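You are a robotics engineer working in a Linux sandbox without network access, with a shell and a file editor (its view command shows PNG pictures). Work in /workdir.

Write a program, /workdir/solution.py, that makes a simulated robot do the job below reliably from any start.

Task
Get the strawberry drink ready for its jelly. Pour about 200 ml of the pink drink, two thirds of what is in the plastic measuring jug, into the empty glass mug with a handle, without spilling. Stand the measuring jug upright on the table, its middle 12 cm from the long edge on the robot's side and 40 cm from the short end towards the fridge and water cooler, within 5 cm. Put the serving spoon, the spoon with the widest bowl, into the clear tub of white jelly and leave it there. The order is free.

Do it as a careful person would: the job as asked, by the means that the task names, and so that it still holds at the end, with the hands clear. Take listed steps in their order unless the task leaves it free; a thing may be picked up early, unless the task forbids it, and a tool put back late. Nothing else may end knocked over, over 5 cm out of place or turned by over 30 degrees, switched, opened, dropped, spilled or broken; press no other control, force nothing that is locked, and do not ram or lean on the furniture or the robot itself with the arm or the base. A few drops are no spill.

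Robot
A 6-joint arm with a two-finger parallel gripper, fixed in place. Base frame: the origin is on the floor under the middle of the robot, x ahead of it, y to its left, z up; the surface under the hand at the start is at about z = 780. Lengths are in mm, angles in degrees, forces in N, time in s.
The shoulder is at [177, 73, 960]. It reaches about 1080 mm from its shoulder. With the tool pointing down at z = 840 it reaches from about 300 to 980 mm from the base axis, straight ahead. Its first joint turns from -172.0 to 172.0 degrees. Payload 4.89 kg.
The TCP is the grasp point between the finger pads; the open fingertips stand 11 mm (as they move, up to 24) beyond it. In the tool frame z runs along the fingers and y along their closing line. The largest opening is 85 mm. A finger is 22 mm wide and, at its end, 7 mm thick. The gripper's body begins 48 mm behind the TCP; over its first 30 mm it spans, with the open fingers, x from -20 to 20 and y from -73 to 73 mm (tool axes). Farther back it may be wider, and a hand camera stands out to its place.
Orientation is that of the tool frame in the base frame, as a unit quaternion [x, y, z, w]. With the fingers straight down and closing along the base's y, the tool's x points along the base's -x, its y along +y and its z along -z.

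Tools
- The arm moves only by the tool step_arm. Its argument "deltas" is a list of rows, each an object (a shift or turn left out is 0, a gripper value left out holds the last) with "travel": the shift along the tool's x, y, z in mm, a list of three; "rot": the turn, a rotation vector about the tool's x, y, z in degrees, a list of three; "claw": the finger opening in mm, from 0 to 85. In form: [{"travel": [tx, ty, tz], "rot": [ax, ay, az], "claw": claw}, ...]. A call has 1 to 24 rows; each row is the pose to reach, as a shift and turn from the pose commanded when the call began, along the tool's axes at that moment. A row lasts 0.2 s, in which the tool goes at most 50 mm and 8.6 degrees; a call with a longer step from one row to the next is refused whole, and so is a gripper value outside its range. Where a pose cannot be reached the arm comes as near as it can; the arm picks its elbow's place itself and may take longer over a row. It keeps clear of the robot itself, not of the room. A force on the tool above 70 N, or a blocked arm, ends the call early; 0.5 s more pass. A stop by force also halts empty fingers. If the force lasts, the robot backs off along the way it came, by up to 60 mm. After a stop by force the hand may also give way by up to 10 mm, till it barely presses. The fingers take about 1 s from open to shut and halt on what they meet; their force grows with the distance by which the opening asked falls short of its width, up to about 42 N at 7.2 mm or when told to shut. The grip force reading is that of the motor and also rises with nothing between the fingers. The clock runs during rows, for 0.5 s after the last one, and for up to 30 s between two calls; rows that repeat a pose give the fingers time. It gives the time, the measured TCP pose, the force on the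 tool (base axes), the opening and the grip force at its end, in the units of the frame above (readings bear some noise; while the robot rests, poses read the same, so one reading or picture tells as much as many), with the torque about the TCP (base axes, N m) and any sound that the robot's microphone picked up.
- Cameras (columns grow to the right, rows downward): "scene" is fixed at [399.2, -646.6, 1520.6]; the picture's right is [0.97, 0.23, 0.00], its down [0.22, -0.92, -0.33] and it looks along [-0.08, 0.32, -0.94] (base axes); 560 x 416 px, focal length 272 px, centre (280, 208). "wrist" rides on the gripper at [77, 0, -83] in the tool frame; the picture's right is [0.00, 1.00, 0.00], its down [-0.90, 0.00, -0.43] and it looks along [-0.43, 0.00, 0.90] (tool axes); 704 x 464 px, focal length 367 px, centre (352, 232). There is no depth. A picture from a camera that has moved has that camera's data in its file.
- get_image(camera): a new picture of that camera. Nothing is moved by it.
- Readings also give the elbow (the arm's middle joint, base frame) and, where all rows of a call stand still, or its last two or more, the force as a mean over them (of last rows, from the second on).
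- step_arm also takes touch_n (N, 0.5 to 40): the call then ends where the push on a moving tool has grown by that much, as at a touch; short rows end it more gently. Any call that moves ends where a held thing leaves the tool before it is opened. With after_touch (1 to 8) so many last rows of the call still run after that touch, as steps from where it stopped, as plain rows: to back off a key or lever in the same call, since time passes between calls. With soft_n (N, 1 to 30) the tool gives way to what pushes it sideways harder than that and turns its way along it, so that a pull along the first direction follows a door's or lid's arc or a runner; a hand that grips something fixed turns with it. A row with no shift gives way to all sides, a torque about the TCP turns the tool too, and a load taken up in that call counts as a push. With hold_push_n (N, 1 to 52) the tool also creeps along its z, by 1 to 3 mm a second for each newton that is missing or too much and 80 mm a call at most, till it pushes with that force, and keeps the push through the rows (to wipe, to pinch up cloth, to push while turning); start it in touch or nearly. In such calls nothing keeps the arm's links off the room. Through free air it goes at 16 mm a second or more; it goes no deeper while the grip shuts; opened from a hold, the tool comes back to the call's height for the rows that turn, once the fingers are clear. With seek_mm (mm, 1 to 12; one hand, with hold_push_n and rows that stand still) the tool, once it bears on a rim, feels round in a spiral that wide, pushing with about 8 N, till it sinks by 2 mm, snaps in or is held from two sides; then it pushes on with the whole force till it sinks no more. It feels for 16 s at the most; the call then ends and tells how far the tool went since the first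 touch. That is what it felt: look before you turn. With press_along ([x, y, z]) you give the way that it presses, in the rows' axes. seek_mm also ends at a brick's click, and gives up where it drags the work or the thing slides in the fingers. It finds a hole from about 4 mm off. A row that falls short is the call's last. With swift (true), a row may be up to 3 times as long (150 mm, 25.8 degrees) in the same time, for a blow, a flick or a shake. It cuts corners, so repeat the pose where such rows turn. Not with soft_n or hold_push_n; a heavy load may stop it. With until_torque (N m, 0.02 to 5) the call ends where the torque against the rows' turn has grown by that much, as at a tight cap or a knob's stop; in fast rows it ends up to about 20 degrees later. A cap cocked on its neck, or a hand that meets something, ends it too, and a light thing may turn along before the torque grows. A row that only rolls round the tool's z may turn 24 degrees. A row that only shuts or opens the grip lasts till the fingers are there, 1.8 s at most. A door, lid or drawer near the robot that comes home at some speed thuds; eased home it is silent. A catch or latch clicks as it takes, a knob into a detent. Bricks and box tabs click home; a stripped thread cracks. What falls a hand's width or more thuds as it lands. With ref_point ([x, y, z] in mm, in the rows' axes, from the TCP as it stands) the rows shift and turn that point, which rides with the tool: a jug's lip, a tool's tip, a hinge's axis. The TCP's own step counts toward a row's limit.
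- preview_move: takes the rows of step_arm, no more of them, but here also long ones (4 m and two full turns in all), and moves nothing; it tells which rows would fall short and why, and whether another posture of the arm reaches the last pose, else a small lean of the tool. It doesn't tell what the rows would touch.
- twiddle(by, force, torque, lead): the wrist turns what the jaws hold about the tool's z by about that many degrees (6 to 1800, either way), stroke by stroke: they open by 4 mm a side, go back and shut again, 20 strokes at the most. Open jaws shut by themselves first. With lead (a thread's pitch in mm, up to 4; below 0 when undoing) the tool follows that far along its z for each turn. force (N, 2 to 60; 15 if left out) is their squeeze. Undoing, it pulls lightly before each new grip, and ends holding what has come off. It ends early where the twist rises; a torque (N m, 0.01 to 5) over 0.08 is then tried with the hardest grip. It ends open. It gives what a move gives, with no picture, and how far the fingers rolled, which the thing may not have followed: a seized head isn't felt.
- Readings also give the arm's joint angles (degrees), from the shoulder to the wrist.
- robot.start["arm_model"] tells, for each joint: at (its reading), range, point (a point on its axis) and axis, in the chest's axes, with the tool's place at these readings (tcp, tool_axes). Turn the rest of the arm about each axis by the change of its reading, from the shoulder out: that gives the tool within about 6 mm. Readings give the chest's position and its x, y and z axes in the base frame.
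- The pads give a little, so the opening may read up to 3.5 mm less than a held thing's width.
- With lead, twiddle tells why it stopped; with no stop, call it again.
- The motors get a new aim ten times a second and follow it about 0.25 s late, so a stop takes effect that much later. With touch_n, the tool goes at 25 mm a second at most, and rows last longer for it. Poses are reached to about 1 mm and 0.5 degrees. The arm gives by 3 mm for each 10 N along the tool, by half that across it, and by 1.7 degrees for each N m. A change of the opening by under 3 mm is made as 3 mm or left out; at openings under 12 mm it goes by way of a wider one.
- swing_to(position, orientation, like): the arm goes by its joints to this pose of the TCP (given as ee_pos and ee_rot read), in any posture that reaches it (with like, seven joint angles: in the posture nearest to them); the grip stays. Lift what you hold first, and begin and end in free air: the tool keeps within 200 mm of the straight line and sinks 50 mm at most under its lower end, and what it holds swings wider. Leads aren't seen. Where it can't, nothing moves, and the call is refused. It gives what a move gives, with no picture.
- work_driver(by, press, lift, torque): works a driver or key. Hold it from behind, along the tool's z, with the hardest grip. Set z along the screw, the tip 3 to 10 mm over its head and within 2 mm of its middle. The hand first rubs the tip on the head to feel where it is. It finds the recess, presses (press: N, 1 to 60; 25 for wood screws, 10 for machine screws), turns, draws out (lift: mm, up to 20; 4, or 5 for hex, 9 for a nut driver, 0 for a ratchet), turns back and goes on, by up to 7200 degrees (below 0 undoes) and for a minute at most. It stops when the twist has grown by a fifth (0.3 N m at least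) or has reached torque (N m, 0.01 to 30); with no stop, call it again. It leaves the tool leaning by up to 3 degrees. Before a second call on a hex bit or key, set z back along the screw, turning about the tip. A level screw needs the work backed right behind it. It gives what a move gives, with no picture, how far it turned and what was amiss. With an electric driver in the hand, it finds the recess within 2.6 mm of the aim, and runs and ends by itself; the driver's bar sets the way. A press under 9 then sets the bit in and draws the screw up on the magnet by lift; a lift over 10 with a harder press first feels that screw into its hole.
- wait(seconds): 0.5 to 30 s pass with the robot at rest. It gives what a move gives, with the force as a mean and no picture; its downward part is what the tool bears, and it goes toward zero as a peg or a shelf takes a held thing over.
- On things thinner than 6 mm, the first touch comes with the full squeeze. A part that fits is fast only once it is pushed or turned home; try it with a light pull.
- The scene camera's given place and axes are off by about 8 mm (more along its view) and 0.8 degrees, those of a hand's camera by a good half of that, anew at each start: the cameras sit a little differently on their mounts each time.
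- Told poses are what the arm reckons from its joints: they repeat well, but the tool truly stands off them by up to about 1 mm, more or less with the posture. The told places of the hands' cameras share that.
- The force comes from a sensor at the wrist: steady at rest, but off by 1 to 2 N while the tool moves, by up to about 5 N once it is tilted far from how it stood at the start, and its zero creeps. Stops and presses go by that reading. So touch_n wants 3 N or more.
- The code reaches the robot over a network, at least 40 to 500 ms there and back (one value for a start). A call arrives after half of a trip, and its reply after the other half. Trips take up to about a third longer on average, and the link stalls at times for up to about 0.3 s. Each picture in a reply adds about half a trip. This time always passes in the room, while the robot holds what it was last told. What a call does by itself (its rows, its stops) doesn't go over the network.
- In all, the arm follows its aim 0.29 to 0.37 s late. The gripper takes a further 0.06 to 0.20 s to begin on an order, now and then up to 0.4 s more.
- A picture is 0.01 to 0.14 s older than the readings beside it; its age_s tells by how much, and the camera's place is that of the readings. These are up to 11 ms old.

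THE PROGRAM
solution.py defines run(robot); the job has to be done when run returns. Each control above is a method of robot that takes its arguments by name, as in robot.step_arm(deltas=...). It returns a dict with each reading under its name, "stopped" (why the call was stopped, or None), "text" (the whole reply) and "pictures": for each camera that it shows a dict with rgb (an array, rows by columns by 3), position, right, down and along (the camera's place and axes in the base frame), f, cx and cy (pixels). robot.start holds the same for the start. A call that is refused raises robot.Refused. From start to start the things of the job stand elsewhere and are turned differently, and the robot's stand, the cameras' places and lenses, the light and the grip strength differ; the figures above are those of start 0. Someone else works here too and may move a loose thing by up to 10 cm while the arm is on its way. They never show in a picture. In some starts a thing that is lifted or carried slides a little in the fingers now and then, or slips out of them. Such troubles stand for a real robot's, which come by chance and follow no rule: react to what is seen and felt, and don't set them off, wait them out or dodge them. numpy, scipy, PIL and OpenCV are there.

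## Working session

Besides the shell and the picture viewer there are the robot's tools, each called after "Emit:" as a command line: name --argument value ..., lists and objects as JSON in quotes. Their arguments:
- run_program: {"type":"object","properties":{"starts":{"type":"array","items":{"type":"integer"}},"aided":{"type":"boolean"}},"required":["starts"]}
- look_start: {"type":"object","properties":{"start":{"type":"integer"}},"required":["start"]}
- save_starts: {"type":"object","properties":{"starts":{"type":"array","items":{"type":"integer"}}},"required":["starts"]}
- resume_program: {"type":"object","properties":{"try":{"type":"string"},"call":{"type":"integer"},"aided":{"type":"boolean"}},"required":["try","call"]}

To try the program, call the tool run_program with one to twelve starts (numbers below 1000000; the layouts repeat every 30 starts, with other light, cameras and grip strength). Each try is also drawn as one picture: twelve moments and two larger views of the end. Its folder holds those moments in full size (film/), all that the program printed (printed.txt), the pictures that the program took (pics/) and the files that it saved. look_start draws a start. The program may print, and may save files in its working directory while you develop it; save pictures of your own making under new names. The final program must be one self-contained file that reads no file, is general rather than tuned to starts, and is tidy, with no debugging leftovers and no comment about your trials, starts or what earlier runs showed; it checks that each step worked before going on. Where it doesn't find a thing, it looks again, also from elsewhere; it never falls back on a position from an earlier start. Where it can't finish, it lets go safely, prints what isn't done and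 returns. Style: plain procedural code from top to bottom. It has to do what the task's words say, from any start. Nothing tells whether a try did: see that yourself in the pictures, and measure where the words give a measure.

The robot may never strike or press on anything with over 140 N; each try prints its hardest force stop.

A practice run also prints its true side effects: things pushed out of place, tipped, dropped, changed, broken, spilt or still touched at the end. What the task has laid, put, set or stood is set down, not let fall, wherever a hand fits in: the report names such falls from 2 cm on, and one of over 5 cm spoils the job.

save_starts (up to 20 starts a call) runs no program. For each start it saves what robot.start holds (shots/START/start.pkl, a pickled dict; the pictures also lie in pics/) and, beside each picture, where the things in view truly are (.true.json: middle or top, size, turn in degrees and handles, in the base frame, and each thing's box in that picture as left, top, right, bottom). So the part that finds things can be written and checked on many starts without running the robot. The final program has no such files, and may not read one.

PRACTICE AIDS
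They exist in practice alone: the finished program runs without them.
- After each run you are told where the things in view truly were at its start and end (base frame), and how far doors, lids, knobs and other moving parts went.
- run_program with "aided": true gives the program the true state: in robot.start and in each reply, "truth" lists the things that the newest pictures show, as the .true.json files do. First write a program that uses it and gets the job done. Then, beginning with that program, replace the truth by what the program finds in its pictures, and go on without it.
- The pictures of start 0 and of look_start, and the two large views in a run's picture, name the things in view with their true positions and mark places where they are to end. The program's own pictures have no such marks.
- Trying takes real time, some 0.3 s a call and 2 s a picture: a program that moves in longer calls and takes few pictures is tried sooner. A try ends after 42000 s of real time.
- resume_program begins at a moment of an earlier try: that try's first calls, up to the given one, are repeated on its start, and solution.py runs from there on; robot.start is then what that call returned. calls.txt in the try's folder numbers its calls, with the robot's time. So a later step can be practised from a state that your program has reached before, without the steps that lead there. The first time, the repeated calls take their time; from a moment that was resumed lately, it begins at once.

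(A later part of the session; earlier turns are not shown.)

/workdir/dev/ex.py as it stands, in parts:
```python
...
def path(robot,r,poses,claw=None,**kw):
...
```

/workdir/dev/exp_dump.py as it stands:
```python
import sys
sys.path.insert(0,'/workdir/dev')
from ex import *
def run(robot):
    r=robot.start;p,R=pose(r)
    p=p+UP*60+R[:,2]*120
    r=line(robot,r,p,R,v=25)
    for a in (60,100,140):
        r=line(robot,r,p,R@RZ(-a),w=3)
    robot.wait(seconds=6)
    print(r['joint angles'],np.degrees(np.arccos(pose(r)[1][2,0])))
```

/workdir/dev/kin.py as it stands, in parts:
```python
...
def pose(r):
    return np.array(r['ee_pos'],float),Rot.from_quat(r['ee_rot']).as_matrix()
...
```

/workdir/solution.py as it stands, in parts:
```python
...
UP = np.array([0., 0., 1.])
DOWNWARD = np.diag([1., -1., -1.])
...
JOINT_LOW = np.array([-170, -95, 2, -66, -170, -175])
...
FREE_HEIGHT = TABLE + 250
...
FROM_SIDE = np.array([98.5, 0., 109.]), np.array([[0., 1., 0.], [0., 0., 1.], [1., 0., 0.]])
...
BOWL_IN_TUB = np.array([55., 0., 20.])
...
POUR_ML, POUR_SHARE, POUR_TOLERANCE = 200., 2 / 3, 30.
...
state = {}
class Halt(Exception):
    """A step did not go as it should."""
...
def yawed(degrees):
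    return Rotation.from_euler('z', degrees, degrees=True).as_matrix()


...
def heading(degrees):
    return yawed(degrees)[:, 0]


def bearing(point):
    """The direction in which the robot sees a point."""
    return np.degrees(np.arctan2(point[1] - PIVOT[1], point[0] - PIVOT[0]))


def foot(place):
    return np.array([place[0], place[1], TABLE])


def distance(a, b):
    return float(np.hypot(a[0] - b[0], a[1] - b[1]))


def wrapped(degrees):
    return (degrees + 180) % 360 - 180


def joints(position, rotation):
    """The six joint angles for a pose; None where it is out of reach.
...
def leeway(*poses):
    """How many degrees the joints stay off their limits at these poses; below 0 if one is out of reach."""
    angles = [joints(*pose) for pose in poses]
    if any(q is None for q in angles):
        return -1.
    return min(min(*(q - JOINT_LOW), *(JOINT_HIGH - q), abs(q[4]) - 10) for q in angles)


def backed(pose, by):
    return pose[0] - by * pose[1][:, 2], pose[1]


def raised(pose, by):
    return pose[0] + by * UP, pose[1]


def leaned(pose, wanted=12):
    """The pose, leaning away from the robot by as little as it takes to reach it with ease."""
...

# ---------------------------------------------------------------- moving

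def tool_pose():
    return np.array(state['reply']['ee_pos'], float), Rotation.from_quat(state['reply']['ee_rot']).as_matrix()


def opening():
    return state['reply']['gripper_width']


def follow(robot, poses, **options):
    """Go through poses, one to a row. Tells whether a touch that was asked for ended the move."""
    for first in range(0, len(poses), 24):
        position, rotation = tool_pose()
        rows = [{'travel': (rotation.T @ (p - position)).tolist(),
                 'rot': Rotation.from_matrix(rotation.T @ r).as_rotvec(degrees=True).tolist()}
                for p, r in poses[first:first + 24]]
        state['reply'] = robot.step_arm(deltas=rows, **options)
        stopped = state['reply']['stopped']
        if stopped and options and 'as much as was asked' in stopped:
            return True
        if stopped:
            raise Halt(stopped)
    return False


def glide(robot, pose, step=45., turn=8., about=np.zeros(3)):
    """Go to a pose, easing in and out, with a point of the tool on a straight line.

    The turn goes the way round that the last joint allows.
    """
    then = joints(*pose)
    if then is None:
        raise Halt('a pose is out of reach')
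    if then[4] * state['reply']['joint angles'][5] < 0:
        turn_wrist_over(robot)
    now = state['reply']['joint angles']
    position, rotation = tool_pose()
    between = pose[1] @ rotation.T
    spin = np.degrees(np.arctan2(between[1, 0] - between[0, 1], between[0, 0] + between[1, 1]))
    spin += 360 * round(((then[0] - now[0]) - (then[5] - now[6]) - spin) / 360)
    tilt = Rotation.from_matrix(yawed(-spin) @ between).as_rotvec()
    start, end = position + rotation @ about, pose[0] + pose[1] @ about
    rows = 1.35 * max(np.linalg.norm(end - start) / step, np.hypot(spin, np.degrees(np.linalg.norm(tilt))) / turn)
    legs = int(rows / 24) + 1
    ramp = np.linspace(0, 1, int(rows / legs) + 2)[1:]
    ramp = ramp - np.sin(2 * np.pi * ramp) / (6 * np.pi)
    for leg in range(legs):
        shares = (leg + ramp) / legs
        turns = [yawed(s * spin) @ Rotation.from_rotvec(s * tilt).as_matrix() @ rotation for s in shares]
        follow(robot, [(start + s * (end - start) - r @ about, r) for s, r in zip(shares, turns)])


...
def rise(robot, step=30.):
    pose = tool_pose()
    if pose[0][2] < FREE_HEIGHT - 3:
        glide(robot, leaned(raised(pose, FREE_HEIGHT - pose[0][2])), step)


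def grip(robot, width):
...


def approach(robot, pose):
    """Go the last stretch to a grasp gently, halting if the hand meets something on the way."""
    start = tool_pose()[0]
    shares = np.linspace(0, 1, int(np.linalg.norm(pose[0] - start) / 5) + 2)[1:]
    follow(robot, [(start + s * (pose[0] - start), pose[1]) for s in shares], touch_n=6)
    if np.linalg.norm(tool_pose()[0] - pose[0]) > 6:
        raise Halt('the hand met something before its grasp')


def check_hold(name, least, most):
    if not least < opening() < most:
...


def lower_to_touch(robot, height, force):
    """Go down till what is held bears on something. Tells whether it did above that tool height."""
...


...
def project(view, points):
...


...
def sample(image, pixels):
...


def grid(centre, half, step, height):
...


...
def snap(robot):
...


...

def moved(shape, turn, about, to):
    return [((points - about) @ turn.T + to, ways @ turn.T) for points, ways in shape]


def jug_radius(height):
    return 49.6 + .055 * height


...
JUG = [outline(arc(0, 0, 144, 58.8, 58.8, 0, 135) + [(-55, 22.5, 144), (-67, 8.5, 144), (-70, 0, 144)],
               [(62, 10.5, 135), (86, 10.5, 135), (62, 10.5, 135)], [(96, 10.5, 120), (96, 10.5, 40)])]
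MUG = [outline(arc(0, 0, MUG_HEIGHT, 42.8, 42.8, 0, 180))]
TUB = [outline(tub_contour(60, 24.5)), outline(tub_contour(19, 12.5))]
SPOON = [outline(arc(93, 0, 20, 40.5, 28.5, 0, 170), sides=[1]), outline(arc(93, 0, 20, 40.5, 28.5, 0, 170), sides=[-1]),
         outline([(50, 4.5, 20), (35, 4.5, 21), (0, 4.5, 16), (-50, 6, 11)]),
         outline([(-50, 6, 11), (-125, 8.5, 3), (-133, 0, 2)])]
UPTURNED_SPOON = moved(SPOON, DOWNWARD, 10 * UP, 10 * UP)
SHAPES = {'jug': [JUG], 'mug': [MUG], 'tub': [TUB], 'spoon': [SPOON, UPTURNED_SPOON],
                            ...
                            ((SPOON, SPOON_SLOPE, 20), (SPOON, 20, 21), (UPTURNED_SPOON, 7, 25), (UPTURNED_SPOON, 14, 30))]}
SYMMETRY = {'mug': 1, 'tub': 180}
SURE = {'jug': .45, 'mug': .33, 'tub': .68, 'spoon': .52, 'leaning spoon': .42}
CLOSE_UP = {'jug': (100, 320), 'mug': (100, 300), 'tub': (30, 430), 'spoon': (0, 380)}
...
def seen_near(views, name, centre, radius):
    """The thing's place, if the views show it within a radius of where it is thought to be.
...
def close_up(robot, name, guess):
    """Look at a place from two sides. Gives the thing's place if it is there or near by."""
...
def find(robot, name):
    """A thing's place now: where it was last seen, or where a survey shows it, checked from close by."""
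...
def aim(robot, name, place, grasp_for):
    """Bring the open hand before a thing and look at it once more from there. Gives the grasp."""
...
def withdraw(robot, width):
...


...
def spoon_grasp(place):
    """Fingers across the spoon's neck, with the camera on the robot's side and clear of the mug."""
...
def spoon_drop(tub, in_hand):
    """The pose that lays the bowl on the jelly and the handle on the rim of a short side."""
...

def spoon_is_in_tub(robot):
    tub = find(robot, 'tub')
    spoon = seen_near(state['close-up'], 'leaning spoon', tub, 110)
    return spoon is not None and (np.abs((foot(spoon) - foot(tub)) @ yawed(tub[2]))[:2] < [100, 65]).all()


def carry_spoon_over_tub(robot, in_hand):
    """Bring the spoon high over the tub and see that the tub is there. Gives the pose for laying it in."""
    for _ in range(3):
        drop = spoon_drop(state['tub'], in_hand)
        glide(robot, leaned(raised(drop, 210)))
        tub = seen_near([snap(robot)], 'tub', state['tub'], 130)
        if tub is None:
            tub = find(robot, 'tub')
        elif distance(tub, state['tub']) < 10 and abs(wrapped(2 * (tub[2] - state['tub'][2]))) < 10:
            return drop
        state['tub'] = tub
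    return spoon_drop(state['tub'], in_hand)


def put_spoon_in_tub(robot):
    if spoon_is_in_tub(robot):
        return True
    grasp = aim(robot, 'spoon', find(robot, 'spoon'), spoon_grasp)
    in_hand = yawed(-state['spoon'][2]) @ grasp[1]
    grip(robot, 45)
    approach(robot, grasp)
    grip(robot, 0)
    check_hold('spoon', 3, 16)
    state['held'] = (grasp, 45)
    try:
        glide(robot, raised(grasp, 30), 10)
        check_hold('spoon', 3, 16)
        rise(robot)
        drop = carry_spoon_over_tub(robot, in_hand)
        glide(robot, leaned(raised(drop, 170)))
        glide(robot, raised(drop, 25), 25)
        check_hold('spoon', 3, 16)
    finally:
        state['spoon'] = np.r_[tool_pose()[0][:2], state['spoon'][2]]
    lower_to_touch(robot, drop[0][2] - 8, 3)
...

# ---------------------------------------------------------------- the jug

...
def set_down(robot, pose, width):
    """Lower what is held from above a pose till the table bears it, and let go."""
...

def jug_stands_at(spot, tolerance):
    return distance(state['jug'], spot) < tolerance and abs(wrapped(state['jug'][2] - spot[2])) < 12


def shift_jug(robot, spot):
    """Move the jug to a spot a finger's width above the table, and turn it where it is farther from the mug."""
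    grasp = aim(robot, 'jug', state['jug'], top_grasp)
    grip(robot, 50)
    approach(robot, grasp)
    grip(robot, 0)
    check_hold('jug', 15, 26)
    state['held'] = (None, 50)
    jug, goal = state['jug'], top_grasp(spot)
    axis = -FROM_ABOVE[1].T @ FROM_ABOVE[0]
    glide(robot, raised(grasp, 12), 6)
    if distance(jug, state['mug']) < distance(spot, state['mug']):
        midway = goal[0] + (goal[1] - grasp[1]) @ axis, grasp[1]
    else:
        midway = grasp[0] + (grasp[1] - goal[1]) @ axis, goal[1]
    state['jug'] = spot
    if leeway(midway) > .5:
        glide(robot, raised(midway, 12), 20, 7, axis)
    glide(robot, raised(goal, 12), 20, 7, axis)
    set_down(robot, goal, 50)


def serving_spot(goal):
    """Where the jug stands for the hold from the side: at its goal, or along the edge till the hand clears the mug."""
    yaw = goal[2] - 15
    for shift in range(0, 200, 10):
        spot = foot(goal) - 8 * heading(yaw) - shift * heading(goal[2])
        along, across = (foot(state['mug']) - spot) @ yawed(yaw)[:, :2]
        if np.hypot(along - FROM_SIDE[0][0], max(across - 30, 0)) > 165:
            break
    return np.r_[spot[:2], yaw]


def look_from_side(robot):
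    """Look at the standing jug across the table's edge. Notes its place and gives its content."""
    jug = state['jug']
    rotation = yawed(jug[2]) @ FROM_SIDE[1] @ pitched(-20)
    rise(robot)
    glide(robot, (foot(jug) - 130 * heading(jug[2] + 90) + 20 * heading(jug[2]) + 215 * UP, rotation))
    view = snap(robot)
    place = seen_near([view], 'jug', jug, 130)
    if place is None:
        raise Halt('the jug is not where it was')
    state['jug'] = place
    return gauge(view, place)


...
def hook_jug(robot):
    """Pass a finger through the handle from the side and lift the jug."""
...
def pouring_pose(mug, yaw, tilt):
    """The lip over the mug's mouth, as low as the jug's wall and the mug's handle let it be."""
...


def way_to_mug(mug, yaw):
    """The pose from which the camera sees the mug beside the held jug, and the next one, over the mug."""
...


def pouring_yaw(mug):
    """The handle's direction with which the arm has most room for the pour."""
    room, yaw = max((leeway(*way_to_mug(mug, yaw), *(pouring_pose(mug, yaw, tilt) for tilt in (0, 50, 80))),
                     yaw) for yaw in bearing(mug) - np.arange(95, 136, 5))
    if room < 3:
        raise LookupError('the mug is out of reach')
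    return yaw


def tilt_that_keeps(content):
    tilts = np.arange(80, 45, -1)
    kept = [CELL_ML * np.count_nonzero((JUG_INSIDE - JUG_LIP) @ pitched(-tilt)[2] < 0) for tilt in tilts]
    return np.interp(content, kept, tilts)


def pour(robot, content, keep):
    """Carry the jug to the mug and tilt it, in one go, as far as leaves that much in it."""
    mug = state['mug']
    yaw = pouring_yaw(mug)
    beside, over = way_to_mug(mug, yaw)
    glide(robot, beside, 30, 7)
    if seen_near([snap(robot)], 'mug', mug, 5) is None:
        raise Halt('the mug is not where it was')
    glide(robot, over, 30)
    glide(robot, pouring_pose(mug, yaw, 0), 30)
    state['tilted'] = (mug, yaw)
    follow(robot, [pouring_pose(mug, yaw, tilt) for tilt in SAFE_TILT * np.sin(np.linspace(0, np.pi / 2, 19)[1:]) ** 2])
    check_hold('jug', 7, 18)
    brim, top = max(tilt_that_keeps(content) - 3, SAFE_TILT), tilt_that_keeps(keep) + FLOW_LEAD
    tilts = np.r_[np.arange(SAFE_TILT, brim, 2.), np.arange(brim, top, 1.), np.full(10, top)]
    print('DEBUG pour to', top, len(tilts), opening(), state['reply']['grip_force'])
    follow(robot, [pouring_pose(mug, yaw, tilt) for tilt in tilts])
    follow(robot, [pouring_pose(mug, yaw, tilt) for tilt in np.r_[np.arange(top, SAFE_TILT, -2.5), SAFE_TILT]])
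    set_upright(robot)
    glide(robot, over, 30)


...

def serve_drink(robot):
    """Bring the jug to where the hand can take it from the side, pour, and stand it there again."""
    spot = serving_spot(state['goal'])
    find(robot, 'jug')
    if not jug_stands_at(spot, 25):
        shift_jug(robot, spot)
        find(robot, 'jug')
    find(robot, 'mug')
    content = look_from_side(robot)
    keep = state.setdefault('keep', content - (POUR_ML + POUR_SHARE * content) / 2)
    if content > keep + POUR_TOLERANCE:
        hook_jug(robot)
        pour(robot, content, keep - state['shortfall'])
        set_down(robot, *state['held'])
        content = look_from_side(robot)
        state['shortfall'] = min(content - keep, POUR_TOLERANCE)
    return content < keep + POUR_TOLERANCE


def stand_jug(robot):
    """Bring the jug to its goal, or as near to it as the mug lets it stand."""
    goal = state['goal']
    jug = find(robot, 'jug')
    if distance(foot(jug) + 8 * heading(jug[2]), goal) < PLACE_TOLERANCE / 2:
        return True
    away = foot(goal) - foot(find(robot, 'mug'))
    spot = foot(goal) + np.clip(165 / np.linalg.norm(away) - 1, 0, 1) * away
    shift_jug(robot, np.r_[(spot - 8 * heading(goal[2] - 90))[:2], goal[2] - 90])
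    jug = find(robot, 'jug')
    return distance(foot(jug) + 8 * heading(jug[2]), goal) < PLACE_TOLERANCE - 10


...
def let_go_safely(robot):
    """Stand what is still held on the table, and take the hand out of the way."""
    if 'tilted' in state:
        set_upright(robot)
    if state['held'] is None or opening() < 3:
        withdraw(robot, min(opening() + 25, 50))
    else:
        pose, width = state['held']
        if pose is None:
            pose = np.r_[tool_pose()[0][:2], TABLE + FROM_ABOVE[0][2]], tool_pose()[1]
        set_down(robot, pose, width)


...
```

View /workdir/view/a.png

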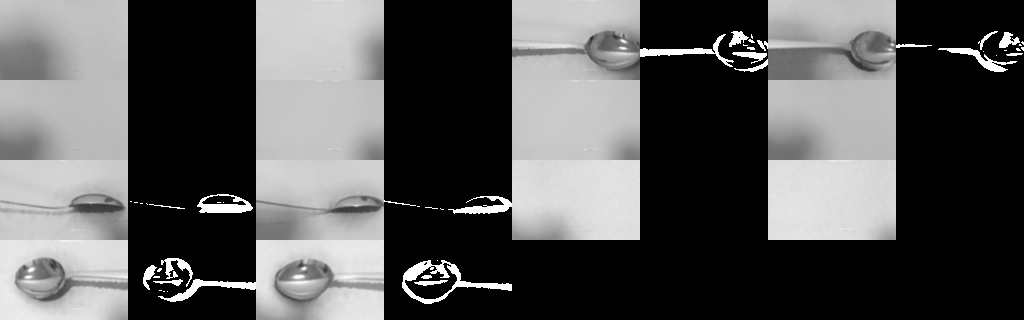

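```bash
cd /workdir && python3 - <<'E'
s=open('solution.py').read()
def rep(a,b,n=1):
    global s
    assert s.count(a)==n,(s.count(a),a)
    s=s.replace(a,b)
def cut(a,b,new):
    global s
    i=s.index(a);j=s.index(b,i)
    s=s[:i]+new+s[j:]
cut("def follow(","def glide(",'''def rows_to(poses):
    position, rotation = tool_pose()
    return [{'travel': (rotation.T @ (p - position)).tolist(),
             'rot': Rotation.from_matrix(rotation.T @ r).as_rotvec(degrees=True).tolist()} for p, r in poses]


def is_at(pose):
    row = rows_to([pose])[0]
    return np.linalg.norm(row['travel']) < 8 and np.linalg.norm(row['rot']) < 4


def follow(robot, poses, **options):
    """Go through poses, one to a row. Tells whether a touch that was asked for ended the move."""
    for first in range(0, len(poses), 24):
        leg = poses[first:first + 24]
        state['reply'] = robot.step_arm(deltas=rows_to(leg), **options)
        stopped = state['reply']['stopped']
        if stopped and 'as much as was asked' in stopped:
            return True
        if stopped and 'left the tool' in stopped:
            grip(robot, 0)
            if opening() < 3:
                state['held'] = None
        if stopped:
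            raise Halt(stopped)
        if state['held'] and not is_at(leg[-1]):
            raise Halt('the arm fell short of a pose')
    return False


''')
rep('''    if np.linalg.norm(tool_pose()[0] - pose[0]) > 6:
''','''    if not is_at(pose):
''')
cut("def moved(","def jug_radius","")
cut("UPTURNED_SPOON =","SYMMETRY",'''UPTURNED_SPOON = [(points @ DOWNWARD + 20 * UP, ways @ DOWNWARD) for points, ways in SPOON]
SHAPES = {'jug': [JUG], 'mug': [MUG], 'tub': [TUB], 'spoon': [SPOON, UPTURNED_SPOON]}
''')
rep(", 'leaning spoon': .42}","}")
cut("def spoon_is_in_tub","# ---------------------------------------------------------------- the jug",'''def spoon_is_in_tub(robot):
    """Whether something of a spoon's size breaks the even white of the jelly."""
    tub = find(robot, 'tub')
    jelly = foot(tub) + grid([0, 0], 96, 1.5, BOWL_IN_TUB[2])[24:-24] @ yawed(tub[2]).T
    areas = []
    for view in state['close-up']:
        pixels = project(view, jelly)
        grey = np.exp(sample(view['light'], pixels)).mean(2).clip(1, 255).astype(np.uint8)
        marks = np.abs(np.log(grey / cv2.medianBlur(grey, 31))) * (sample(view['free'], pixels) > .99) > .25
        areas.append(marks.sum() * 1.5 ** 2)
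    print('DEBUG jelly', areas)
    return np.mean(areas) > 700


def carry_spoon_to_tub(robot, in_hand):
    """Carry the spoon crosswise, so that the camera sees the tub beside it. Gives the pose for laying it in."""
    way = foot(state['tub']) - foot(tool_pose()[0])
    yaw = np.degrees(np.arctan2(way[1], way[0]))
    short_of_tub = np.r_[(foot(state['tub']) - 210 * heading(yaw))[:2], FREE_HEIGHT + 10]
    poses = [leaned((short_of_tub + 40 * heading(yaw + side), yawed(yaw + side) @ DOWNWARD)) for side in (90, -90)]
    glide(robot, max(poses, key=lambda pose: -pose[1][:, 0] @ heading(bearing(pose[0]))))
    tub = seen_near([snap(robot)], 'tub', state['tub'], 130)
    state['tub'] = find(robot, 'tub') if tub is None else tub
    drop = spoon_drop(state['tub'], in_hand)
    glide(robot, leaned(raised(drop, 170)))
    glide(robot, raised(drop, 25), 25)
    return drop


def put_spoon_in_tub(robot):
    if spoon_is_in_tub(robot):
        return True
    grasp = aim(robot, 'spoon', find(robot, 'spoon'), spoon_grasp)
    grip(robot, 45)
    approach(robot, grasp)
    grip(robot, 0)
    check_hold('spoon', 3, 16)
    state['held'] = (grasp, 45)
    try:
        glide(robot, raised(grasp, 30), 10)
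        rise(robot)
        drop = carry_spoon_to_tub(robot, yawed(-state['spoon'][2]) @ grasp[1])
    finally:
        if not state['held']:
            state['spoon'] = np.r_[tool_pose()[0][:2], 0]
    lower_to_touch(robot, drop[0][2] - 8, 3)
    withdraw(robot, 32)
    return spoon_is_in_tub(robot)


''')
cut("def pouring_yaw","def tilt_that_keeps",'''def pouring_yaw(robot, mug):
    """The handle's direction for the pour: the middle one of those in which the arm reaches every pose."""
    yaws = []
    for yaw in bearing(mug) - np.arange(90, 131, 5):
        poses = way_to_mug(mug, yaw) + [pouring_pose(mug, yaw, tilt) for tilt in range(0, 81, 8)]
        if leeway(*poses) > 3 and 'fall short' not in robot.preview_move(deltas=rows_to(poses))['text']:
            yaws.append(yaw)
    print('DEBUG yaws', (bearing(mug) - np.array(yaws)).round())
    if not yaws:
        raise LookupError('the mug is out of reach')
    return yaws[len(yaws) // 2]


''')
rep("def pour(robot, content, keep):","def pour(robot, yaw, content, keep):")
rep("    yaw = pouring_yaw(mug)\n","")
cut("def serve_drink","def stand_jug",'''def serve_drink(robot):
    """Bring the jug to where the hand can take it from the side, pour, and stand it there again."""
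    find(robot, 'jug')
    if not jug_is_ready(25, 12):
        shift_jug(robot, serving_spot())
        find(robot, 'jug')
    find(robot, 'mug')
    if not jug_is_ready(35, 20):
        return False
    content = look_from_side(robot)
    keep = state.setdefault('keep', content - (POUR_ML + POUR_SHARE * content) / 2)
    if content > keep + POUR_TOLERANCE:
        yaw = pouring_yaw(robot, state['mug'])
        hook_jug(robot)
        pour(robot, yaw, content, keep - state['shortfall'])
        set_down(robot, *state['held'])
        content = look_from_side(robot)
        state['shortfall'] = min(content - keep, POUR_TOLERANCE)
    return content < keep + POUR_TOLERANCE


''')
cut("def jug_stands_at","def shift_jug","")
rep("def serving_spot(goal):","def serving_spot():")
rep("    yaw = goal[2] - 15\n","    goal = state['goal']\n    yaw = goal[2] - 15\n")
rep("def look_from_side(",'''def jug_is_ready(off, askew):
    spot = serving_spot()
    return distance(state['jug'], spot) < off and abs(wrapped(state['jug'][2] - spot[2])) < askew


def look_from_side(''')
rep("    if state['held'] is None or opening() < 3:","    if state['held'] is None:")
open('solution.py','w').write(s)
E
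python3 -c "import solution"; cp solution.py dev/solution_v4.py
```

```text
(no output)
```

Emit:
run_program --starts '[2,1,10,15]'

```text
start 2: the program ran to its end; ended at 507 s after 200 calls; force stops 0; side effects: none; picture: runs/037_start2/film.png
truly, at the start (base frame, mm): measuring jug middle [719.0, -114.0, 852.0], turned 51.0 degrees; glass mug middle [410.0, -359.0, 846.0], turned 44.0 degrees; table front strip top [442.0, -442.0, 780.0], turned -135.0 degrees; serving spoon middle [440.0, -608.0, 791.0], turned 55.0 degrees; clear plastic tub middle [715.0, -612.0, 812.0], turned 38.0 degrees
truly, at the end (base frame, mm): measuring jug middle [690.0, -185.0, 852.0], turned -150.0 degrees; glass mug middle [410.0, -359.0, 846.0], turned 44.0 degrees; table front strip top [442.0, -442.0, 780.0], turned -135.0 degrees; serving spoon middle [676.0, -619.0, 832.0], turned 39.0 degrees; clear plastic tub middle [715.0, -612.0, 812.0], turned 38.0 degrees
truly, parts that move: golden syrup bottle flip lid turns from 0 (shut) to 150 (open) degrees: -0 at the start, -0 to -0 on the way, -0 at the end
DEBUG goal [ 695.3 -184.1 -134.9] mount [-0.2, 2.5, 6.8, -0.2, 0.3, 0.0]
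DEBUG survey mug 0.54 [ 393. -379.   -1.]
DEBUG mug/2 t=44 0.54@396,-376,-3 0.20
DEBUG survey tub 0.82 [ 717. -614.   38.]
DEBUG tub/2 t=55 0.84@716,-613,39 0.49
DEBUG jelly [np.float64(0.0), np.float64(0.0)]
DEBUG survey spoon 0.64 [ 443. -608.   55.]
DEBUG spoon/2 t=73 0.76@442,-608,55 0.33
DEBUG spoon/1 t=82 0.58@442,-607,55 0.25
put_spoon_in_tub: stopped in row 9: the held thing left the tool; the commanded pose is now the measured one
DEBUG tub/2 t=114 0.84@716,-612,39 0.49
DEBUG jelly [np.float64(0.0), np.float64(0.0)]
DEBUG spoon/2 t=122 0.73@446,-622,64 0.34
DEBUG spoon/1 t=128 0.62@446,-621,64 0.31
put_spoon_in_tub: stopped in row 9: the held thing left the tool; the commanded pose is now the measured one
DEBUG tub/2 t=160 0.85@715,-612,38 0.49
DEBUG jelly [np.float64(0.0), np.float64(0.0)]
DEBUG spoon/2 t=169 0.37@385,-745,56 0.33
DEBUG survey spoon 0.69 [ 374. -757.   58.]
DEBUG spoon/2 t=227 0.74@373,-759,58 0.28
DEBUG spoon/1 t=233 0.60@373,-758,58 0.24
put_spoon_in_tub: stopped in row 5: the held thing left the tool; the commanded pose is now the measured one
DEBUG tub/2 t=264 0.85@715,-612,38 0.49
DEBUG jelly [np.float64(0.0), np.float64(0.0)]
DEBUG spoon/2 t=273 0.73@374,-761,58 0.26
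DEBUG spoon/1 t=279 0.60@374,-761,58 0.27
DEBUG tub/1 t=298 0.75@715,-614,39 0.47
DEBUG tub/2 t=325 0.80@716,-612,39 0.46
DEBUG jelly [np.float64(3109.5), np.float64(2286.0)]
DEBUG survey jug 0.75 [ 712. -127.   51.]
DEBUG jug/2 t=336 0.67@712,-127,51
DEBUG jug/1 t=343 0.75@711,-127,51 0.23
DEBUG jug/2 t=382 0.76@705,-181,-150 0.17
DEBUG mug/2 t=391 0.56@396,-376,-1 0.21
DEBUG jug/1 t=402 0.60@704,-181,-151 0.18
DEBUG gauge 40.2 301.4948835636711
DEBUG yaws [ 90. 105. 110. 115. 120.]
DEBUG jug/1 t=412 0.53@704,-185,-146
DEBUG jug/1 t=414 0.50@708,-185,-146
DEBUG mug/1 t=430 0.70@396,-373,-3
DEBUG pour to 72.55745909427448 32 10.8 20.6
DEBUG jug/1 t=484 0.59@704,-178,-150 0.18
DEBUG gauge 14.95 94.20839058264549
DEBUG jug/2 t=501 0.75@705,-178,-150 0.14
DEBUG pink 0.902782678604126 0.10336089134216309

start 1: the program ran to its end; ended at 287 s after 143 calls; force stops 0; side effects: none; picture: runs/037_start1/film.png
truly, at the start (base frame, mm): measuring jug middle [684.0, -205.0, 852.0], turned 123.0 degrees; glass mug middle [510.0, -283.0, 846.0], turned -34.0 degrees; table front strip top [442.0, -442.0, 780.0], turned -135.0 degrees; serving spoon middle [301.0, -564.0, 791.0], turned 112.0 degrees; clear plastic tub middle [624.0, -552.0, 812.0], turned -74.0 degrees
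truly, at the end (base frame, mm): measuring jug middle [687.0, -181.0, 852.0], turned 134.0 degrees; glass mug middle [510.0, -283.0, 846.0], turned -34.0 degrees; table front strip top [442.0, -442.0, 780.0], turned -135.0 degrees; serving spoon middle [624.0, -587.0, 831.0], turned 106.0 degrees; clear plastic tub middle [624.0, -553.0, 812.0], turned -74.0 degrees
DEBUG goal [ 691.7 -184.1 -135.2] mount [2.3, -2.0, 2.9, -0.2, 0.4, -0.2]
DEBUG survey mug 0.46 [ 492. -268.    1.]
DEBUG mug/2 t=36 0.55@491,-268,-0 0.24
DEBUG survey tub 0.84 [ 623. -550.  106.]
DEBUG tub/2 t=44 0.86@623,-552,106 0.48
DEBUG jelly [np.float64(0.0), np.float64(0.0)]
DEBUG survey spoon 0.60 [ 300. -562.  112.]
DEBUG spoon/2 t=60 0.76@300,-562,112 0.25
DEBUG spoon/1 t=66 0.70@300,-561,112 0.19
DEBUG tub/1 t=81 0.84@623,-550,106 0.47
DEBUG tub/2 t=102 0.82@623,-552,106
DEBUG jelly [np.float64(2846.25), np.float64(2902.5)]
DEBUG survey jug 0.69 [ 693. -217.  124.]
DEBUG jug/2 t=110 0.77@692,-216,124 0.16
DEBUG jug/1 t=113 0.72@693,-217,124 0.20
DEBUG jug/2 t=143 0.77@735,-145,-150 0.16
DEBUG mug/2 t=149 0.54@491,-268,1 0.22
DEBUG jug/1 t=159 0.60@733,-145,-151 0.18
DEBUG gauge 40.2 301.4948835636711
DEBUG yaws [ 90.  95. 100. 105. 110. 115. 120.]
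DEBUG jug/1 t=164 0.54@735,-142,-144
DEBUG jug/1 t=166 0.51@730,-144,-148
DEBUG mug/1 t=180 0.73@487,-263,4
DEBUG pour to 72.55745909427448 32 9.7 30.6
DEBUG jug/1 t=227 0.59@732,-152,-151 0.19
DEBUG gauge 12.7 76.2812046362163
DEBUG jug/2 t=242 0.75@735,-153,-150 0.17
DEBUG mug/2 t=248 0.64@491,-270,5 0.21
DEBUG jug/1 t=254 0.72@735,-153,-150 0.30
DEBUG jug/2 t=284 0.73@697,-190,134 0.17
DEBUG pink 0.8415384292602539 0.0599367618560791

start 10: the program ran to its end; ended at 303 s after 122 calls; force stops 0; side effects: none; picture: runs/037_start10/film.png
truly, at the start (base frame, mm): measuring jug middle [519.0, -362.0, 852.0], turned -19.0 degrees; glass mug middle [328.0, -448.0, 846.0], turned -116.0 degrees; table front strip top [407.0, -477.0, 780.0], turned -135.0 degrees; serving spoon middle [63.0, -829.0, 791.0], turned 175.0 degrees; clear plastic tub middle [672.0, -540.0, 812.0], turned 52.0 degrees
truly, at the end (base frame, mm): measuring jug middle [650.0, -224.0, 852.0], turned -150.0 degrees; glass mug middle [328.0, -448.0, 846.0], turned -116.0 degrees; table front strip top [407.0, -477.0, 780.0], turned -135.0 degrees; serving spoon middle [677.0, -502.0, 831.0], turned -129.0 degrees; clear plastic tub middle [672.0, -540.0, 812.0], turned 52.0 degrees
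truly, parts that move: dial turns from 0 (shut) to 355 (open) degrees: 0 at the start, 0 to 0 on the way, 0 at the end; golden syrup bottle flip lid turns from 0 (shut) to 150 (open) degrees: -0 at the start, -0 to -0 on the way, -0 at the end
DEBUG goal [ 656.8 -220.5 -135. ] mount [-1.8, 1.6, -9.6, 0.2, 0.4, 0.4]
DEBUG survey mug 0.48 [ 341. -427.    1.]
DEBUG mug/2 t=42 0.50@341,-427,-1 0.20
DEBUG survey tub 0.81 [ 672. -541.   52.]
DEBUG tub/2 t=52 0.80@672,-541,52 0.46
DEBUG jelly [np.float64(0.0), np.float64(0.0)]
DEBUG survey spoon 0.60 [  63. -828.  176.]
DEBUG spoon/2 t=72 0.73@64,-829,176 0.21
DEBUG spoon/1 t=82 0.71@65,-830,175 0.27
DEBUG tub/1 t=102 0.74@672,-540,51 0.48
DEBUG tub/2 t=127 0.76@672,-541,52 0.43
DEBUG jelly [np.float64(3276.0), np.float64(3685.5)]
DEBUG survey jug 0.57 [ 505. -357.  341.]
DEBUG jug/2 t=136 0.60@506,-357,-19 0.26
DEBUG jug/1 t=144 0.67@504,-356,-19 0.17
DEBUG jug/2 t=186 0.69@665,-218,-151 0.14
DEBUG mug/2 t=195 0.45@341,-427,0 0.18
DEBUG jug/1 t=206 0.57@665,-217,-151 0.27
DEBUG gauge 39.2 293.0702682221557
DEBUG yaws [115. 120.]
DEBUG jug/1 t=213 0.42@662,-219,-144
DEBUG jug/1 t=216 0.44@663,-218,-149
DEBUG mug/1 t=230 0.63@341,-425,5
DEBUG pour to 72.9474875823076 32 9.6 36.2
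DEBUG jug/1 t=282 0.57@664,-216,-151 0.26
DEBUG gauge 9.95 54.48971125172517
DEBUG jug/2 t=298 0.69@664,-217,-150 0.16
DEBUG pink 0.8575725555419922 0.06435585021972656

start 15: the program ran to its end; ended at 283 s after 138 calls; force stops 0; side effects: none; picture: runs/037_start15/film.png
truly, at the start (base frame, mm): measuring jug middle [595.0, -422.0, 852.0], turned -59.0 degrees; glass mug middle [499.0, -540.0, 846.0], turned -38.0 degrees; table front strip top [407.0, -477.0, 780.0], turned -135.0 degrees; serving spoon middle [177.0, -689.0, 791.0], turned -100.0 degrees; clear plastic tub middle [725.0, -652.0, 812.0], turned -35.0 degrees
truly, at the end (base frame, mm): measuring jug middle [651.0, -223.0, 852.0], turned -150.0 degrees; glass mug middle [499.0, -540.0, 846.0], turned -38.0 degrees; table front strip top [407.0, -477.0, 780.0], turned -135.0 degrees; serving spoon middle [759.0, -669.0, 832.0], turned 144.0 degrees; clear plastic tub middle [725.0, -652.0, 812.0], turned -35.0 degrees; artificial flower bunch middle [461.0, -803.0, 877.0], turned -135.0 degrees; woven flower basket middle [476.0, -807.0, 826.0], turned -135.0 degrees; coconut jelly middle [724.0, -652.0, 790.0]
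truly, parts that move: golden syrup bottle flip lid turns from 0 (shut) to 150 (open) degrees: -0 at the start, -0 to -0 on the way, -0 at the end; dial turns from 0 (shut) to 355 (open) degrees: 0 at the start, 0 to 0 on the way, 0 at the end
DEBUG goal [ 659.7 -220.5 -135. ] mount [4.4, -0.3, 0.2, 0.2, -0.3, 0.0]
DEBUG survey mug 0.43 [ 485. -526.   -0.]
DEBUG mug/2 t=38 0.52@485,-525,3 0.24
DEBUG survey tub 0.77 [ 728. -652.  145.]
DEBUG tub/2 t=47 0.83@729,-650,145 0.48
DEBUG jelly [np.float64(0.0), np.float64(0.0)]
DEBUG survey spoon 0.61 [ 180. -691.  261.]
DEBUG spoon/2 t=65 0.65@179,-691,-100 0.35
DEBUG spoon/1 t=71 0.61@179,-694,-99 0.25
DEBUG tub/1 t=88 0.82@728,-651,145 0.47
put_spoon_in_tub: row 1 steps farther than a row can; nothing moved
while letting go: a pose is out of reach
while letting go: a pose is out of reach
while letting go: a pose is out of reach
put_spoon_in_tub: row 1 steps farther than a row can; nothing moved
while letting go: a pose is out of reach
while letting go: a pose is out of reach
while letting go: a pose is out of reach
DEBUG tub/2 t=128 0.81@728,-650,145 0.39
DEBUG jelly [np.float64(2774.25), np.float64(2394.0)]
DEBUG survey jug 0.58 [ 590. -409.  300.]
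DEBUG jug/2 t=136 0.62@589,-409,-59 0.22
DEBUG jug/1 t=147 0.54@587,-408,-59 0.25
DEBUG jug/2 t=178 0.74@669,-215,-150 0.18
DEBUG mug/2 t=186 0.52@485,-526,-2 0.43
DEBUG jug/1 t=195 0.60@666,-214,-150 0.17
DEBUG gauge 40.95 307.82510610484235
DEBUG yaws [ 90.  95. 100. 105. 110. 115. 120. 125. 130.]
DEBUG jug/1 t=202 0.56@663,-215,-147
DEBUG jug/1 t=204 0.57@663,-215,-147
DEBUG mug/1 t=216 0.75@483,-523,-3
DEBUG pour to 72.26516729597634 32 10.8 38.1
DEBUG jug/1 t=264 0.60@665,-214,-150 0.19
DEBUG gauge 16.95 110.217740357986
DEBUG jug/2 t=278 0.74@666,-215,-150 0.20
DEBUG pink 0.678126335144043 0.12593412399291992
```

```bash
cd /workdir && awk '$2>84 && $2<130' runs/037_start15/calls.txt | tr '\n' ';'; echo; awk '$2>228 && $2<270' runs/037_start10/calls.txt | tr '\n' ';'; cat > /tmp/r.py <<'E'
import sys;sys.path.insert(0,'/workdir')
import numpy as np, solution as S
S.state['mug']=np.array([485,-525,0.])
sp=np.array([179,-692,-100.]);g=S.spoon_grasp(sp)
d=S.spoon_drop(np.array([728,-651,145.]),S.yawed(100)@g[1])
for p in (g,S.leaned(S.raised(d,170)),S.raised(d,25),d,S.backed(d,90),S.leaned(S.raised(S.backed(d,90),100))):
    q=S.joints(*p);print(p[0].round(),p[1][:,2].round(2),None if q is None else q.round())
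E
python3 /tmp/r.py; cp dev/exp_dump.py /tmp/x.py
```

```text
34 85.4 s step_arm;35 88.4 s step_arm;36 88.6 s get_image;37 94.3 s step_arm;38 96.7 s step_arm;39 99.7 s step_arm;40 101.1 s step_arm;41 103.3 s step_arm;42 105.1 s step_arm;43 106.9 s step_arm;44 109.6 s step_arm;45 109.7 s get_image;46 111.2 s step_arm;47 113.0 s step_arm;48 114.0 s step_arm;49 115.0 s step_arm;50 116.5 s step_arm;51 116.7 s get_image;52 118.2 s step_arm;53 119.3 s step_arm;54 120.3 s step_arm;55 121.3 s step_arm;56 124.5 s step_arm;57 124.7 s get_image;58 128.4 s step_arm;59 128.6 s get_image;
95 229.6 s step_arm;96 229.9 s get_image;97 233.6 s step_arm;98 236.6 s step_arm;99 241.3 s step_arm;100 247.1 s step_arm;101 249.7 s step_arm;102 253.0 s step_arm;103 258.1 s step_arm;104 261.0 s step_arm;105 264.6 s step_arm;106 268.4 s step_arm;[ 179. -692.  806.] [ 0.  0. -1.] [-91.  40.  86. 127.  90.   9.]
[ 755. -666. 1016.] [ 0.29 -0.23 -0.93] [-53.  64.  17. 102.  85. 163.]
[ 755. -666.  871.] [ 0.21 -0.16 -0.96] [-53.  70.  23. 109.  86. 163.]
[ 755. -666.  846.] [ 0.21 -0.16 -0.96] [-53.  71.  26. 111.  86. 163.]
[ 735. -651.  932.] [ 0.21 -0.16 -0.96] [-53.  62.  31. 108.  86. 162.]
[ 735. -651. 1032.] [ 0.25 -0.19 -0.95] [-53.  60.  21.  99.  85. 162.]
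```

View /workdir/runs/037_start10/film.png

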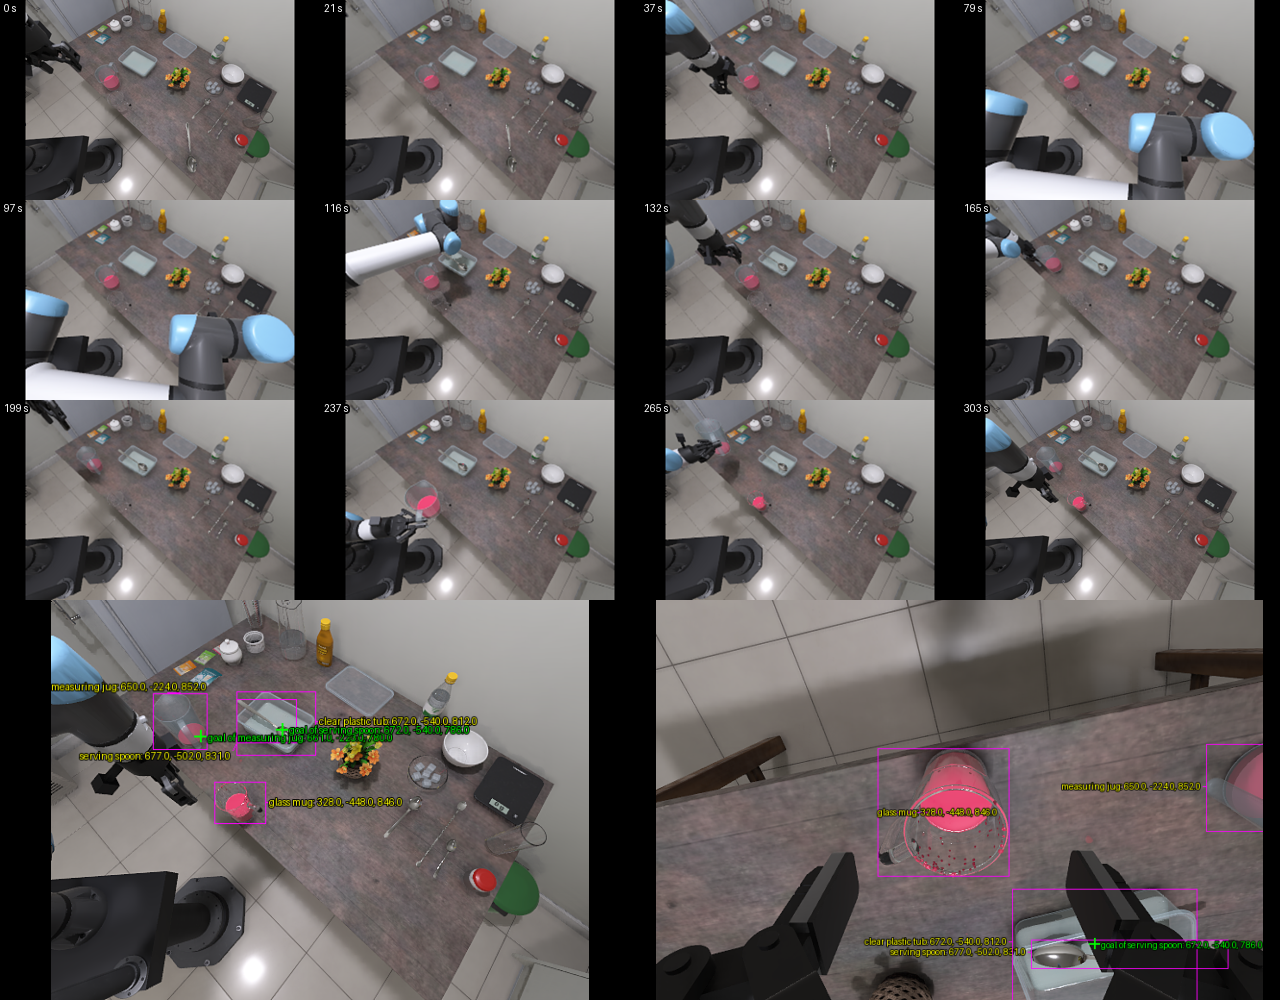

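Emit:
resume_program --try "037_start10" --call 1 --aided false

```text
start 10: the program ran to its end; ended at 302 s after 122 calls; force stops 0; side effects: none; picture: runs/038_start10/film.png
truly, at the start (base frame, mm): measuring jug middle [519.0, -362.0, 852.0], turned -19.0 degrees; glass mug middle [328.0, -448.0, 846.0], turned -116.0 degrees; table front strip top [407.0, -477.0, 780.0], turned -135.0 degrees; serving spoon middle [63.0, -829.0, 791.0], turned 175.0 degrees; clear plastic tub middle [672.0, -540.0, 812.0], turned 52.0 degrees
truly, at the end (base frame, mm): measuring jug middle [651.0, -224.0, 852.0], turned -153.0 degrees; glass mug middle [328.0, -448.0, 846.0], turned -116.0 degrees; table front strip top [407.0, -477.0, 780.0], turned -135.0 degrees; serving spoon middle [678.0, -501.0, 831.0], turned -127.0 degrees; clear plastic tub middle [672.0, -540.0, 812.0], turned 52.0 degrees
truly, parts that move: dial turns from 0 (shut) to 355 (open) degrees: 0 at the start, 0 to 0 on the way, 0 at the end; golden syrup bottle flip lid turns from 0 (shut) to 150 (open) degrees: -0 at the start, -0 to -0 on the way, -0 at the end
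DEBUG goal [ 656.9 -220.4 -135. ] mount [-1.7, 2.1, -9.6, 0.3, 0.3, 0.4]
DEBUG survey mug 0.47 [ 341. -427.   -2.]
DEBUG mug/2 t=43 0.49@341,-427,2 0.21
DEBUG survey tub 0.81 [ 672. -541.   52.]
DEBUG tub/2 t=53 0.80@672,-541,52 0.46
DEBUG jelly [np.float64(0.0), np.float64(0.0)]
DEBUG survey spoon 0.61 [  64. -828.  176.]
DEBUG spoon/2 t=72 0.73@63,-829,176 0.19
DEBUG spoon/1 t=81 0.73@62,-830,175 0.26
DEBUG tub/1 t=102 0.76@672,-540,52 0.49
DEBUG tub/2 t=127 0.76@672,-541,52 0.43
DEBUG jelly [np.float64(3260.25), np.float64(3858.75)]
DEBUG survey jug 0.58 [ 505. -357.  341.]
DEBUG jug/2 t=136 0.59@506,-357,-19 0.22
DEBUG jug/1 t=143 0.67@503,-356,-19 0.17
DEBUG jug/2 t=186 0.70@666,-216,-150 0.17
DEBUG mug/2 t=194 0.46@341,-427,2 0.18
DEBUG jug/1 t=205 0.58@665,-215,-151 0.24
DEBUG gauge 39.95 299.387050190018
DEBUG yaws [115. 120.]
DEBUG jug/1 t=213 0.45@662,-215,-134
DEBUG jug/1 t=215 0.45@663,-216,-148
DEBUG mug/1 t=229 0.71@342,-424,2
DEBUG pour to 72.65504397268435 32 9.6 37.1
DEBUG jug/1 t=282 0.57@666,-217,-153 0.24
DEBUG gauge 10.95 62.39870284715783
DEBUG jug/2 t=297 0.69@665,-217,-153 0.20
DEBUG pink 0.8845839500427246 0.06362199783325195
```

```bash
cd /workdir && cmp solution.py dev/solution_v4.py && cp dev/exp_dump.py solution.py
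```

```text
(no output)
```

Emit:
resume_program --try "037_start10" --call 104

```text
start 10: the program ran to its end; ended at 283 s after 5 calls; force stops 0; side effects: measuring jug tipped; spilled 75 ml or g; measuring jug is still touched; something was spilt; picture: runs/039_start10/film.png
truly, at the start (base frame, mm): measuring jug middle [519.0, -362.0, 852.0], turned -19.0 degrees; glass mug middle [328.0, -448.0, 846.0], turned -116.0 degrees; table front strip top [407.0, -477.0, 780.0], turned -135.0 degrees; serving spoon middle [63.0, -829.0, 791.0], turned 175.0 degrees; clear plastic tub middle [672.0, -540.0, 812.0], turned 52.0 degrees
truly, at the end (base frame, mm): measuring jug middle [295.0, -533.0, 1104.0], turned 8.0 degrees; glass mug middle [328.0, -448.0, 846.0], turned -116.0 degrees; serving spoon middle [677.0, -502.0, 831.0], turned -129.0 degrees; clear plastic tub middle [672.0, -540.0, 812.0], turned 52.0 degrees; artificial flower bunch middle [461.0, -803.0, 877.0], turned -135.0 degrees; woven flower basket middle [476.0, -807.0, 826.0], turned -135.0 degrees; coconut jelly middle [673.0, -541.0, 790.0]
truly, parts that move: dial turns from 0 (shut) to 355 (open) degrees: 0 at the start, 0 to 0 on the way, 0 at the end; golden syrup bottle flip lid turns from 0 (shut) to 150 (open) degrees: -0 at the start, -0 to -0 on the way, -0 at the end
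[-62.0, 4.4, 0.0, 109.0, 23.6, -114.4, -139.9] 139.8747060269267
```

```bash
cd /workdir && cp dev/solution_v4.py solution.py && cat >> solution.py <<'E'


def run(robot):
    state.update(reply=robot.start, mount=np.zeros(6), held=None, shortfall=0., tub=np.array([728, -651, 145.]))
    plain = robot.step_arm

    class Logged:
        Refused = robot.Refused
        get_image = robot.get_image

        def step_arm(self, **arguments):
            reply = plain(**arguments)
            print(len(arguments['deltas']), reply['ee_pos'], reply['joint angles'], [l for l in reply['text'].split('\n') if 'reach' in l])
            return reply
    print(robot.start['ee_pos'], robot.start['joint angles'])
    try:
        close_up(Logged(), 'tub', state['tub'])
    except Exception as trouble:
        print(trouble)
E
```

```text
(no output)
```

Emit:
resume_program --try "037_start15" --call 43

```text
start 15: the program ran to its end; ended at 110 s after 1 calls; force stops 0; side effects: none; picture: runs/040_start15/film.png
truly, at the start (base frame, mm): measuring jug middle [595.0, -422.0, 852.0], turned -59.0 degrees; glass mug middle [499.0, -540.0, 846.0], turned -38.0 degrees; table front strip top [407.0, -477.0, 780.0], turned -135.0 degrees; serving spoon middle [177.0, -689.0, 791.0], turned -100.0 degrees; clear plastic tub middle [725.0, -652.0, 812.0], turned -35.0 degrees
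truly, at the end (base frame, mm): measuring jug middle [595.0, -422.0, 852.0], turned -59.0 degrees; glass mug middle [499.0, -540.0, 846.0], turned -38.0 degrees; serving spoon middle [759.0, -669.0, 832.0], turned 144.0 degrees; clear plastic tub middle [725.0, -652.0, 812.0], turned -35.0 degrees; coconut jelly middle [724.0, -652.0, 790.0]; artificial flower bunch middle [461.0, -803.0, 877.0], turned -135.0 degrees; woven flower basket middle [476.0, -807.0, 826.0], turned -135.0 degrees; clear tub lid middle [856.0, -884.0, 785.0], turned -137.0 degrees
truly, parts that move: dial turns from 0 (shut) to 355 (open) degrees: 0 at the start, 0 to 0 on the way, 0 at the end
[735.7, -650.7, 1030.2] [-53.5, 60.9, 0.0, 19.7, 97.9, 84.9, 162.4]
23 [722.4, -611.2, 1052.5] [-53.7, 64.6, 0.0, 5.5, 78.0, 80.9, 122.3] ['out of reach, approached as far as the arm can: row 9 (row 9: joint 3 at its end (1 is at the shoulder); short by 7.0 mm and 7.0 degrees)']
Robot.__getattr__.<locals>.call() takes 0 positional arguments but 1 was given
```

```bash
cd /workdir && cp dev/solution_v4.py solution.py
```

```text
(no output)
```

```bash
cd /workdir && cmp solution.py dev/solution_v4.py; python3 - <<'E'
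s=open('dev/solution_v4.py').read()
def rep(a,b,n=1):
    global s
    assert s.count(a)==n,(s.count(a),a)
    s=s.replace(a,b)
rep('''# ---------------------------------------------------------------- moving
''','''def within_reach(pose):
    """The pose, drawn in towards the robot as far as it takes to keep the elbow bent."""
    for pull in range(0, 150, 2):
        nearer = pose[0] - pull * heading(bearing(pose[0])), pose[1]
        angles = joints(*nearer)
        if angles is not None and angles[2] > JOINT_LOW[2] + 10:
            return nearer
    return pose


# ---------------------------------------------------------------- moving
''')
rep("    then = joints(*pose)\n","    then = joints(*within_reach(pose))\n")
rep("follow(robot, [(start + s * (end - start) - r @ about, r) for s, r in zip(shares, turns)])","follow(robot, [within_reach((start + s * (end - start) - r @ about, r)) for s, r in zip(shares, turns)])")
open('dev/solution_v4.py','w').write(s)
open('solution.py','w').write(s+'''

def run(robot):
    state.update(reply=robot.start, mount=np.zeros(6), held=None, shortfall=0.)
    mug = np.array([341, -427, 0.])
    yaw = bearing(mug) - 120

    def report(tag):
        reply = robot.wait(seconds=1)
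        truth = [t for t in robot.get_image(camera='wrist')['truth'] if t['name'] == 'measuring jug'][0]
        position, rotation = tool_pose()
        jug = rotation @ FROM_SIDE[1].T
        print(tag, round(np.degrees(np.arccos(min(1, jug[2, 2]))), 1), truth['tilt'], ((np.array(truth['centre']) - position) @ jug + FROM_SIDE[0]).round(1),
              ((np.array(truth['handles'][0]) - position) @ jug + FROM_SIDE[0]).round(1), reply['wrist_force'], reply['torque'], opening())
    report('start')
    for a, b in ((0, 24), (24, 48), (48, 70), (70, 73), (73, 48), (48, 0)):
        follow(robot, [pouring_pose(mug, yaw, t) for t in np.r_[np.linspace(a, b, max(4, abs(b - a) // (1 if b > 50 else 2)))[1:], [b] * 4]])
        report(b)
        report(b)
''')
E
```

```text
(no output)
```

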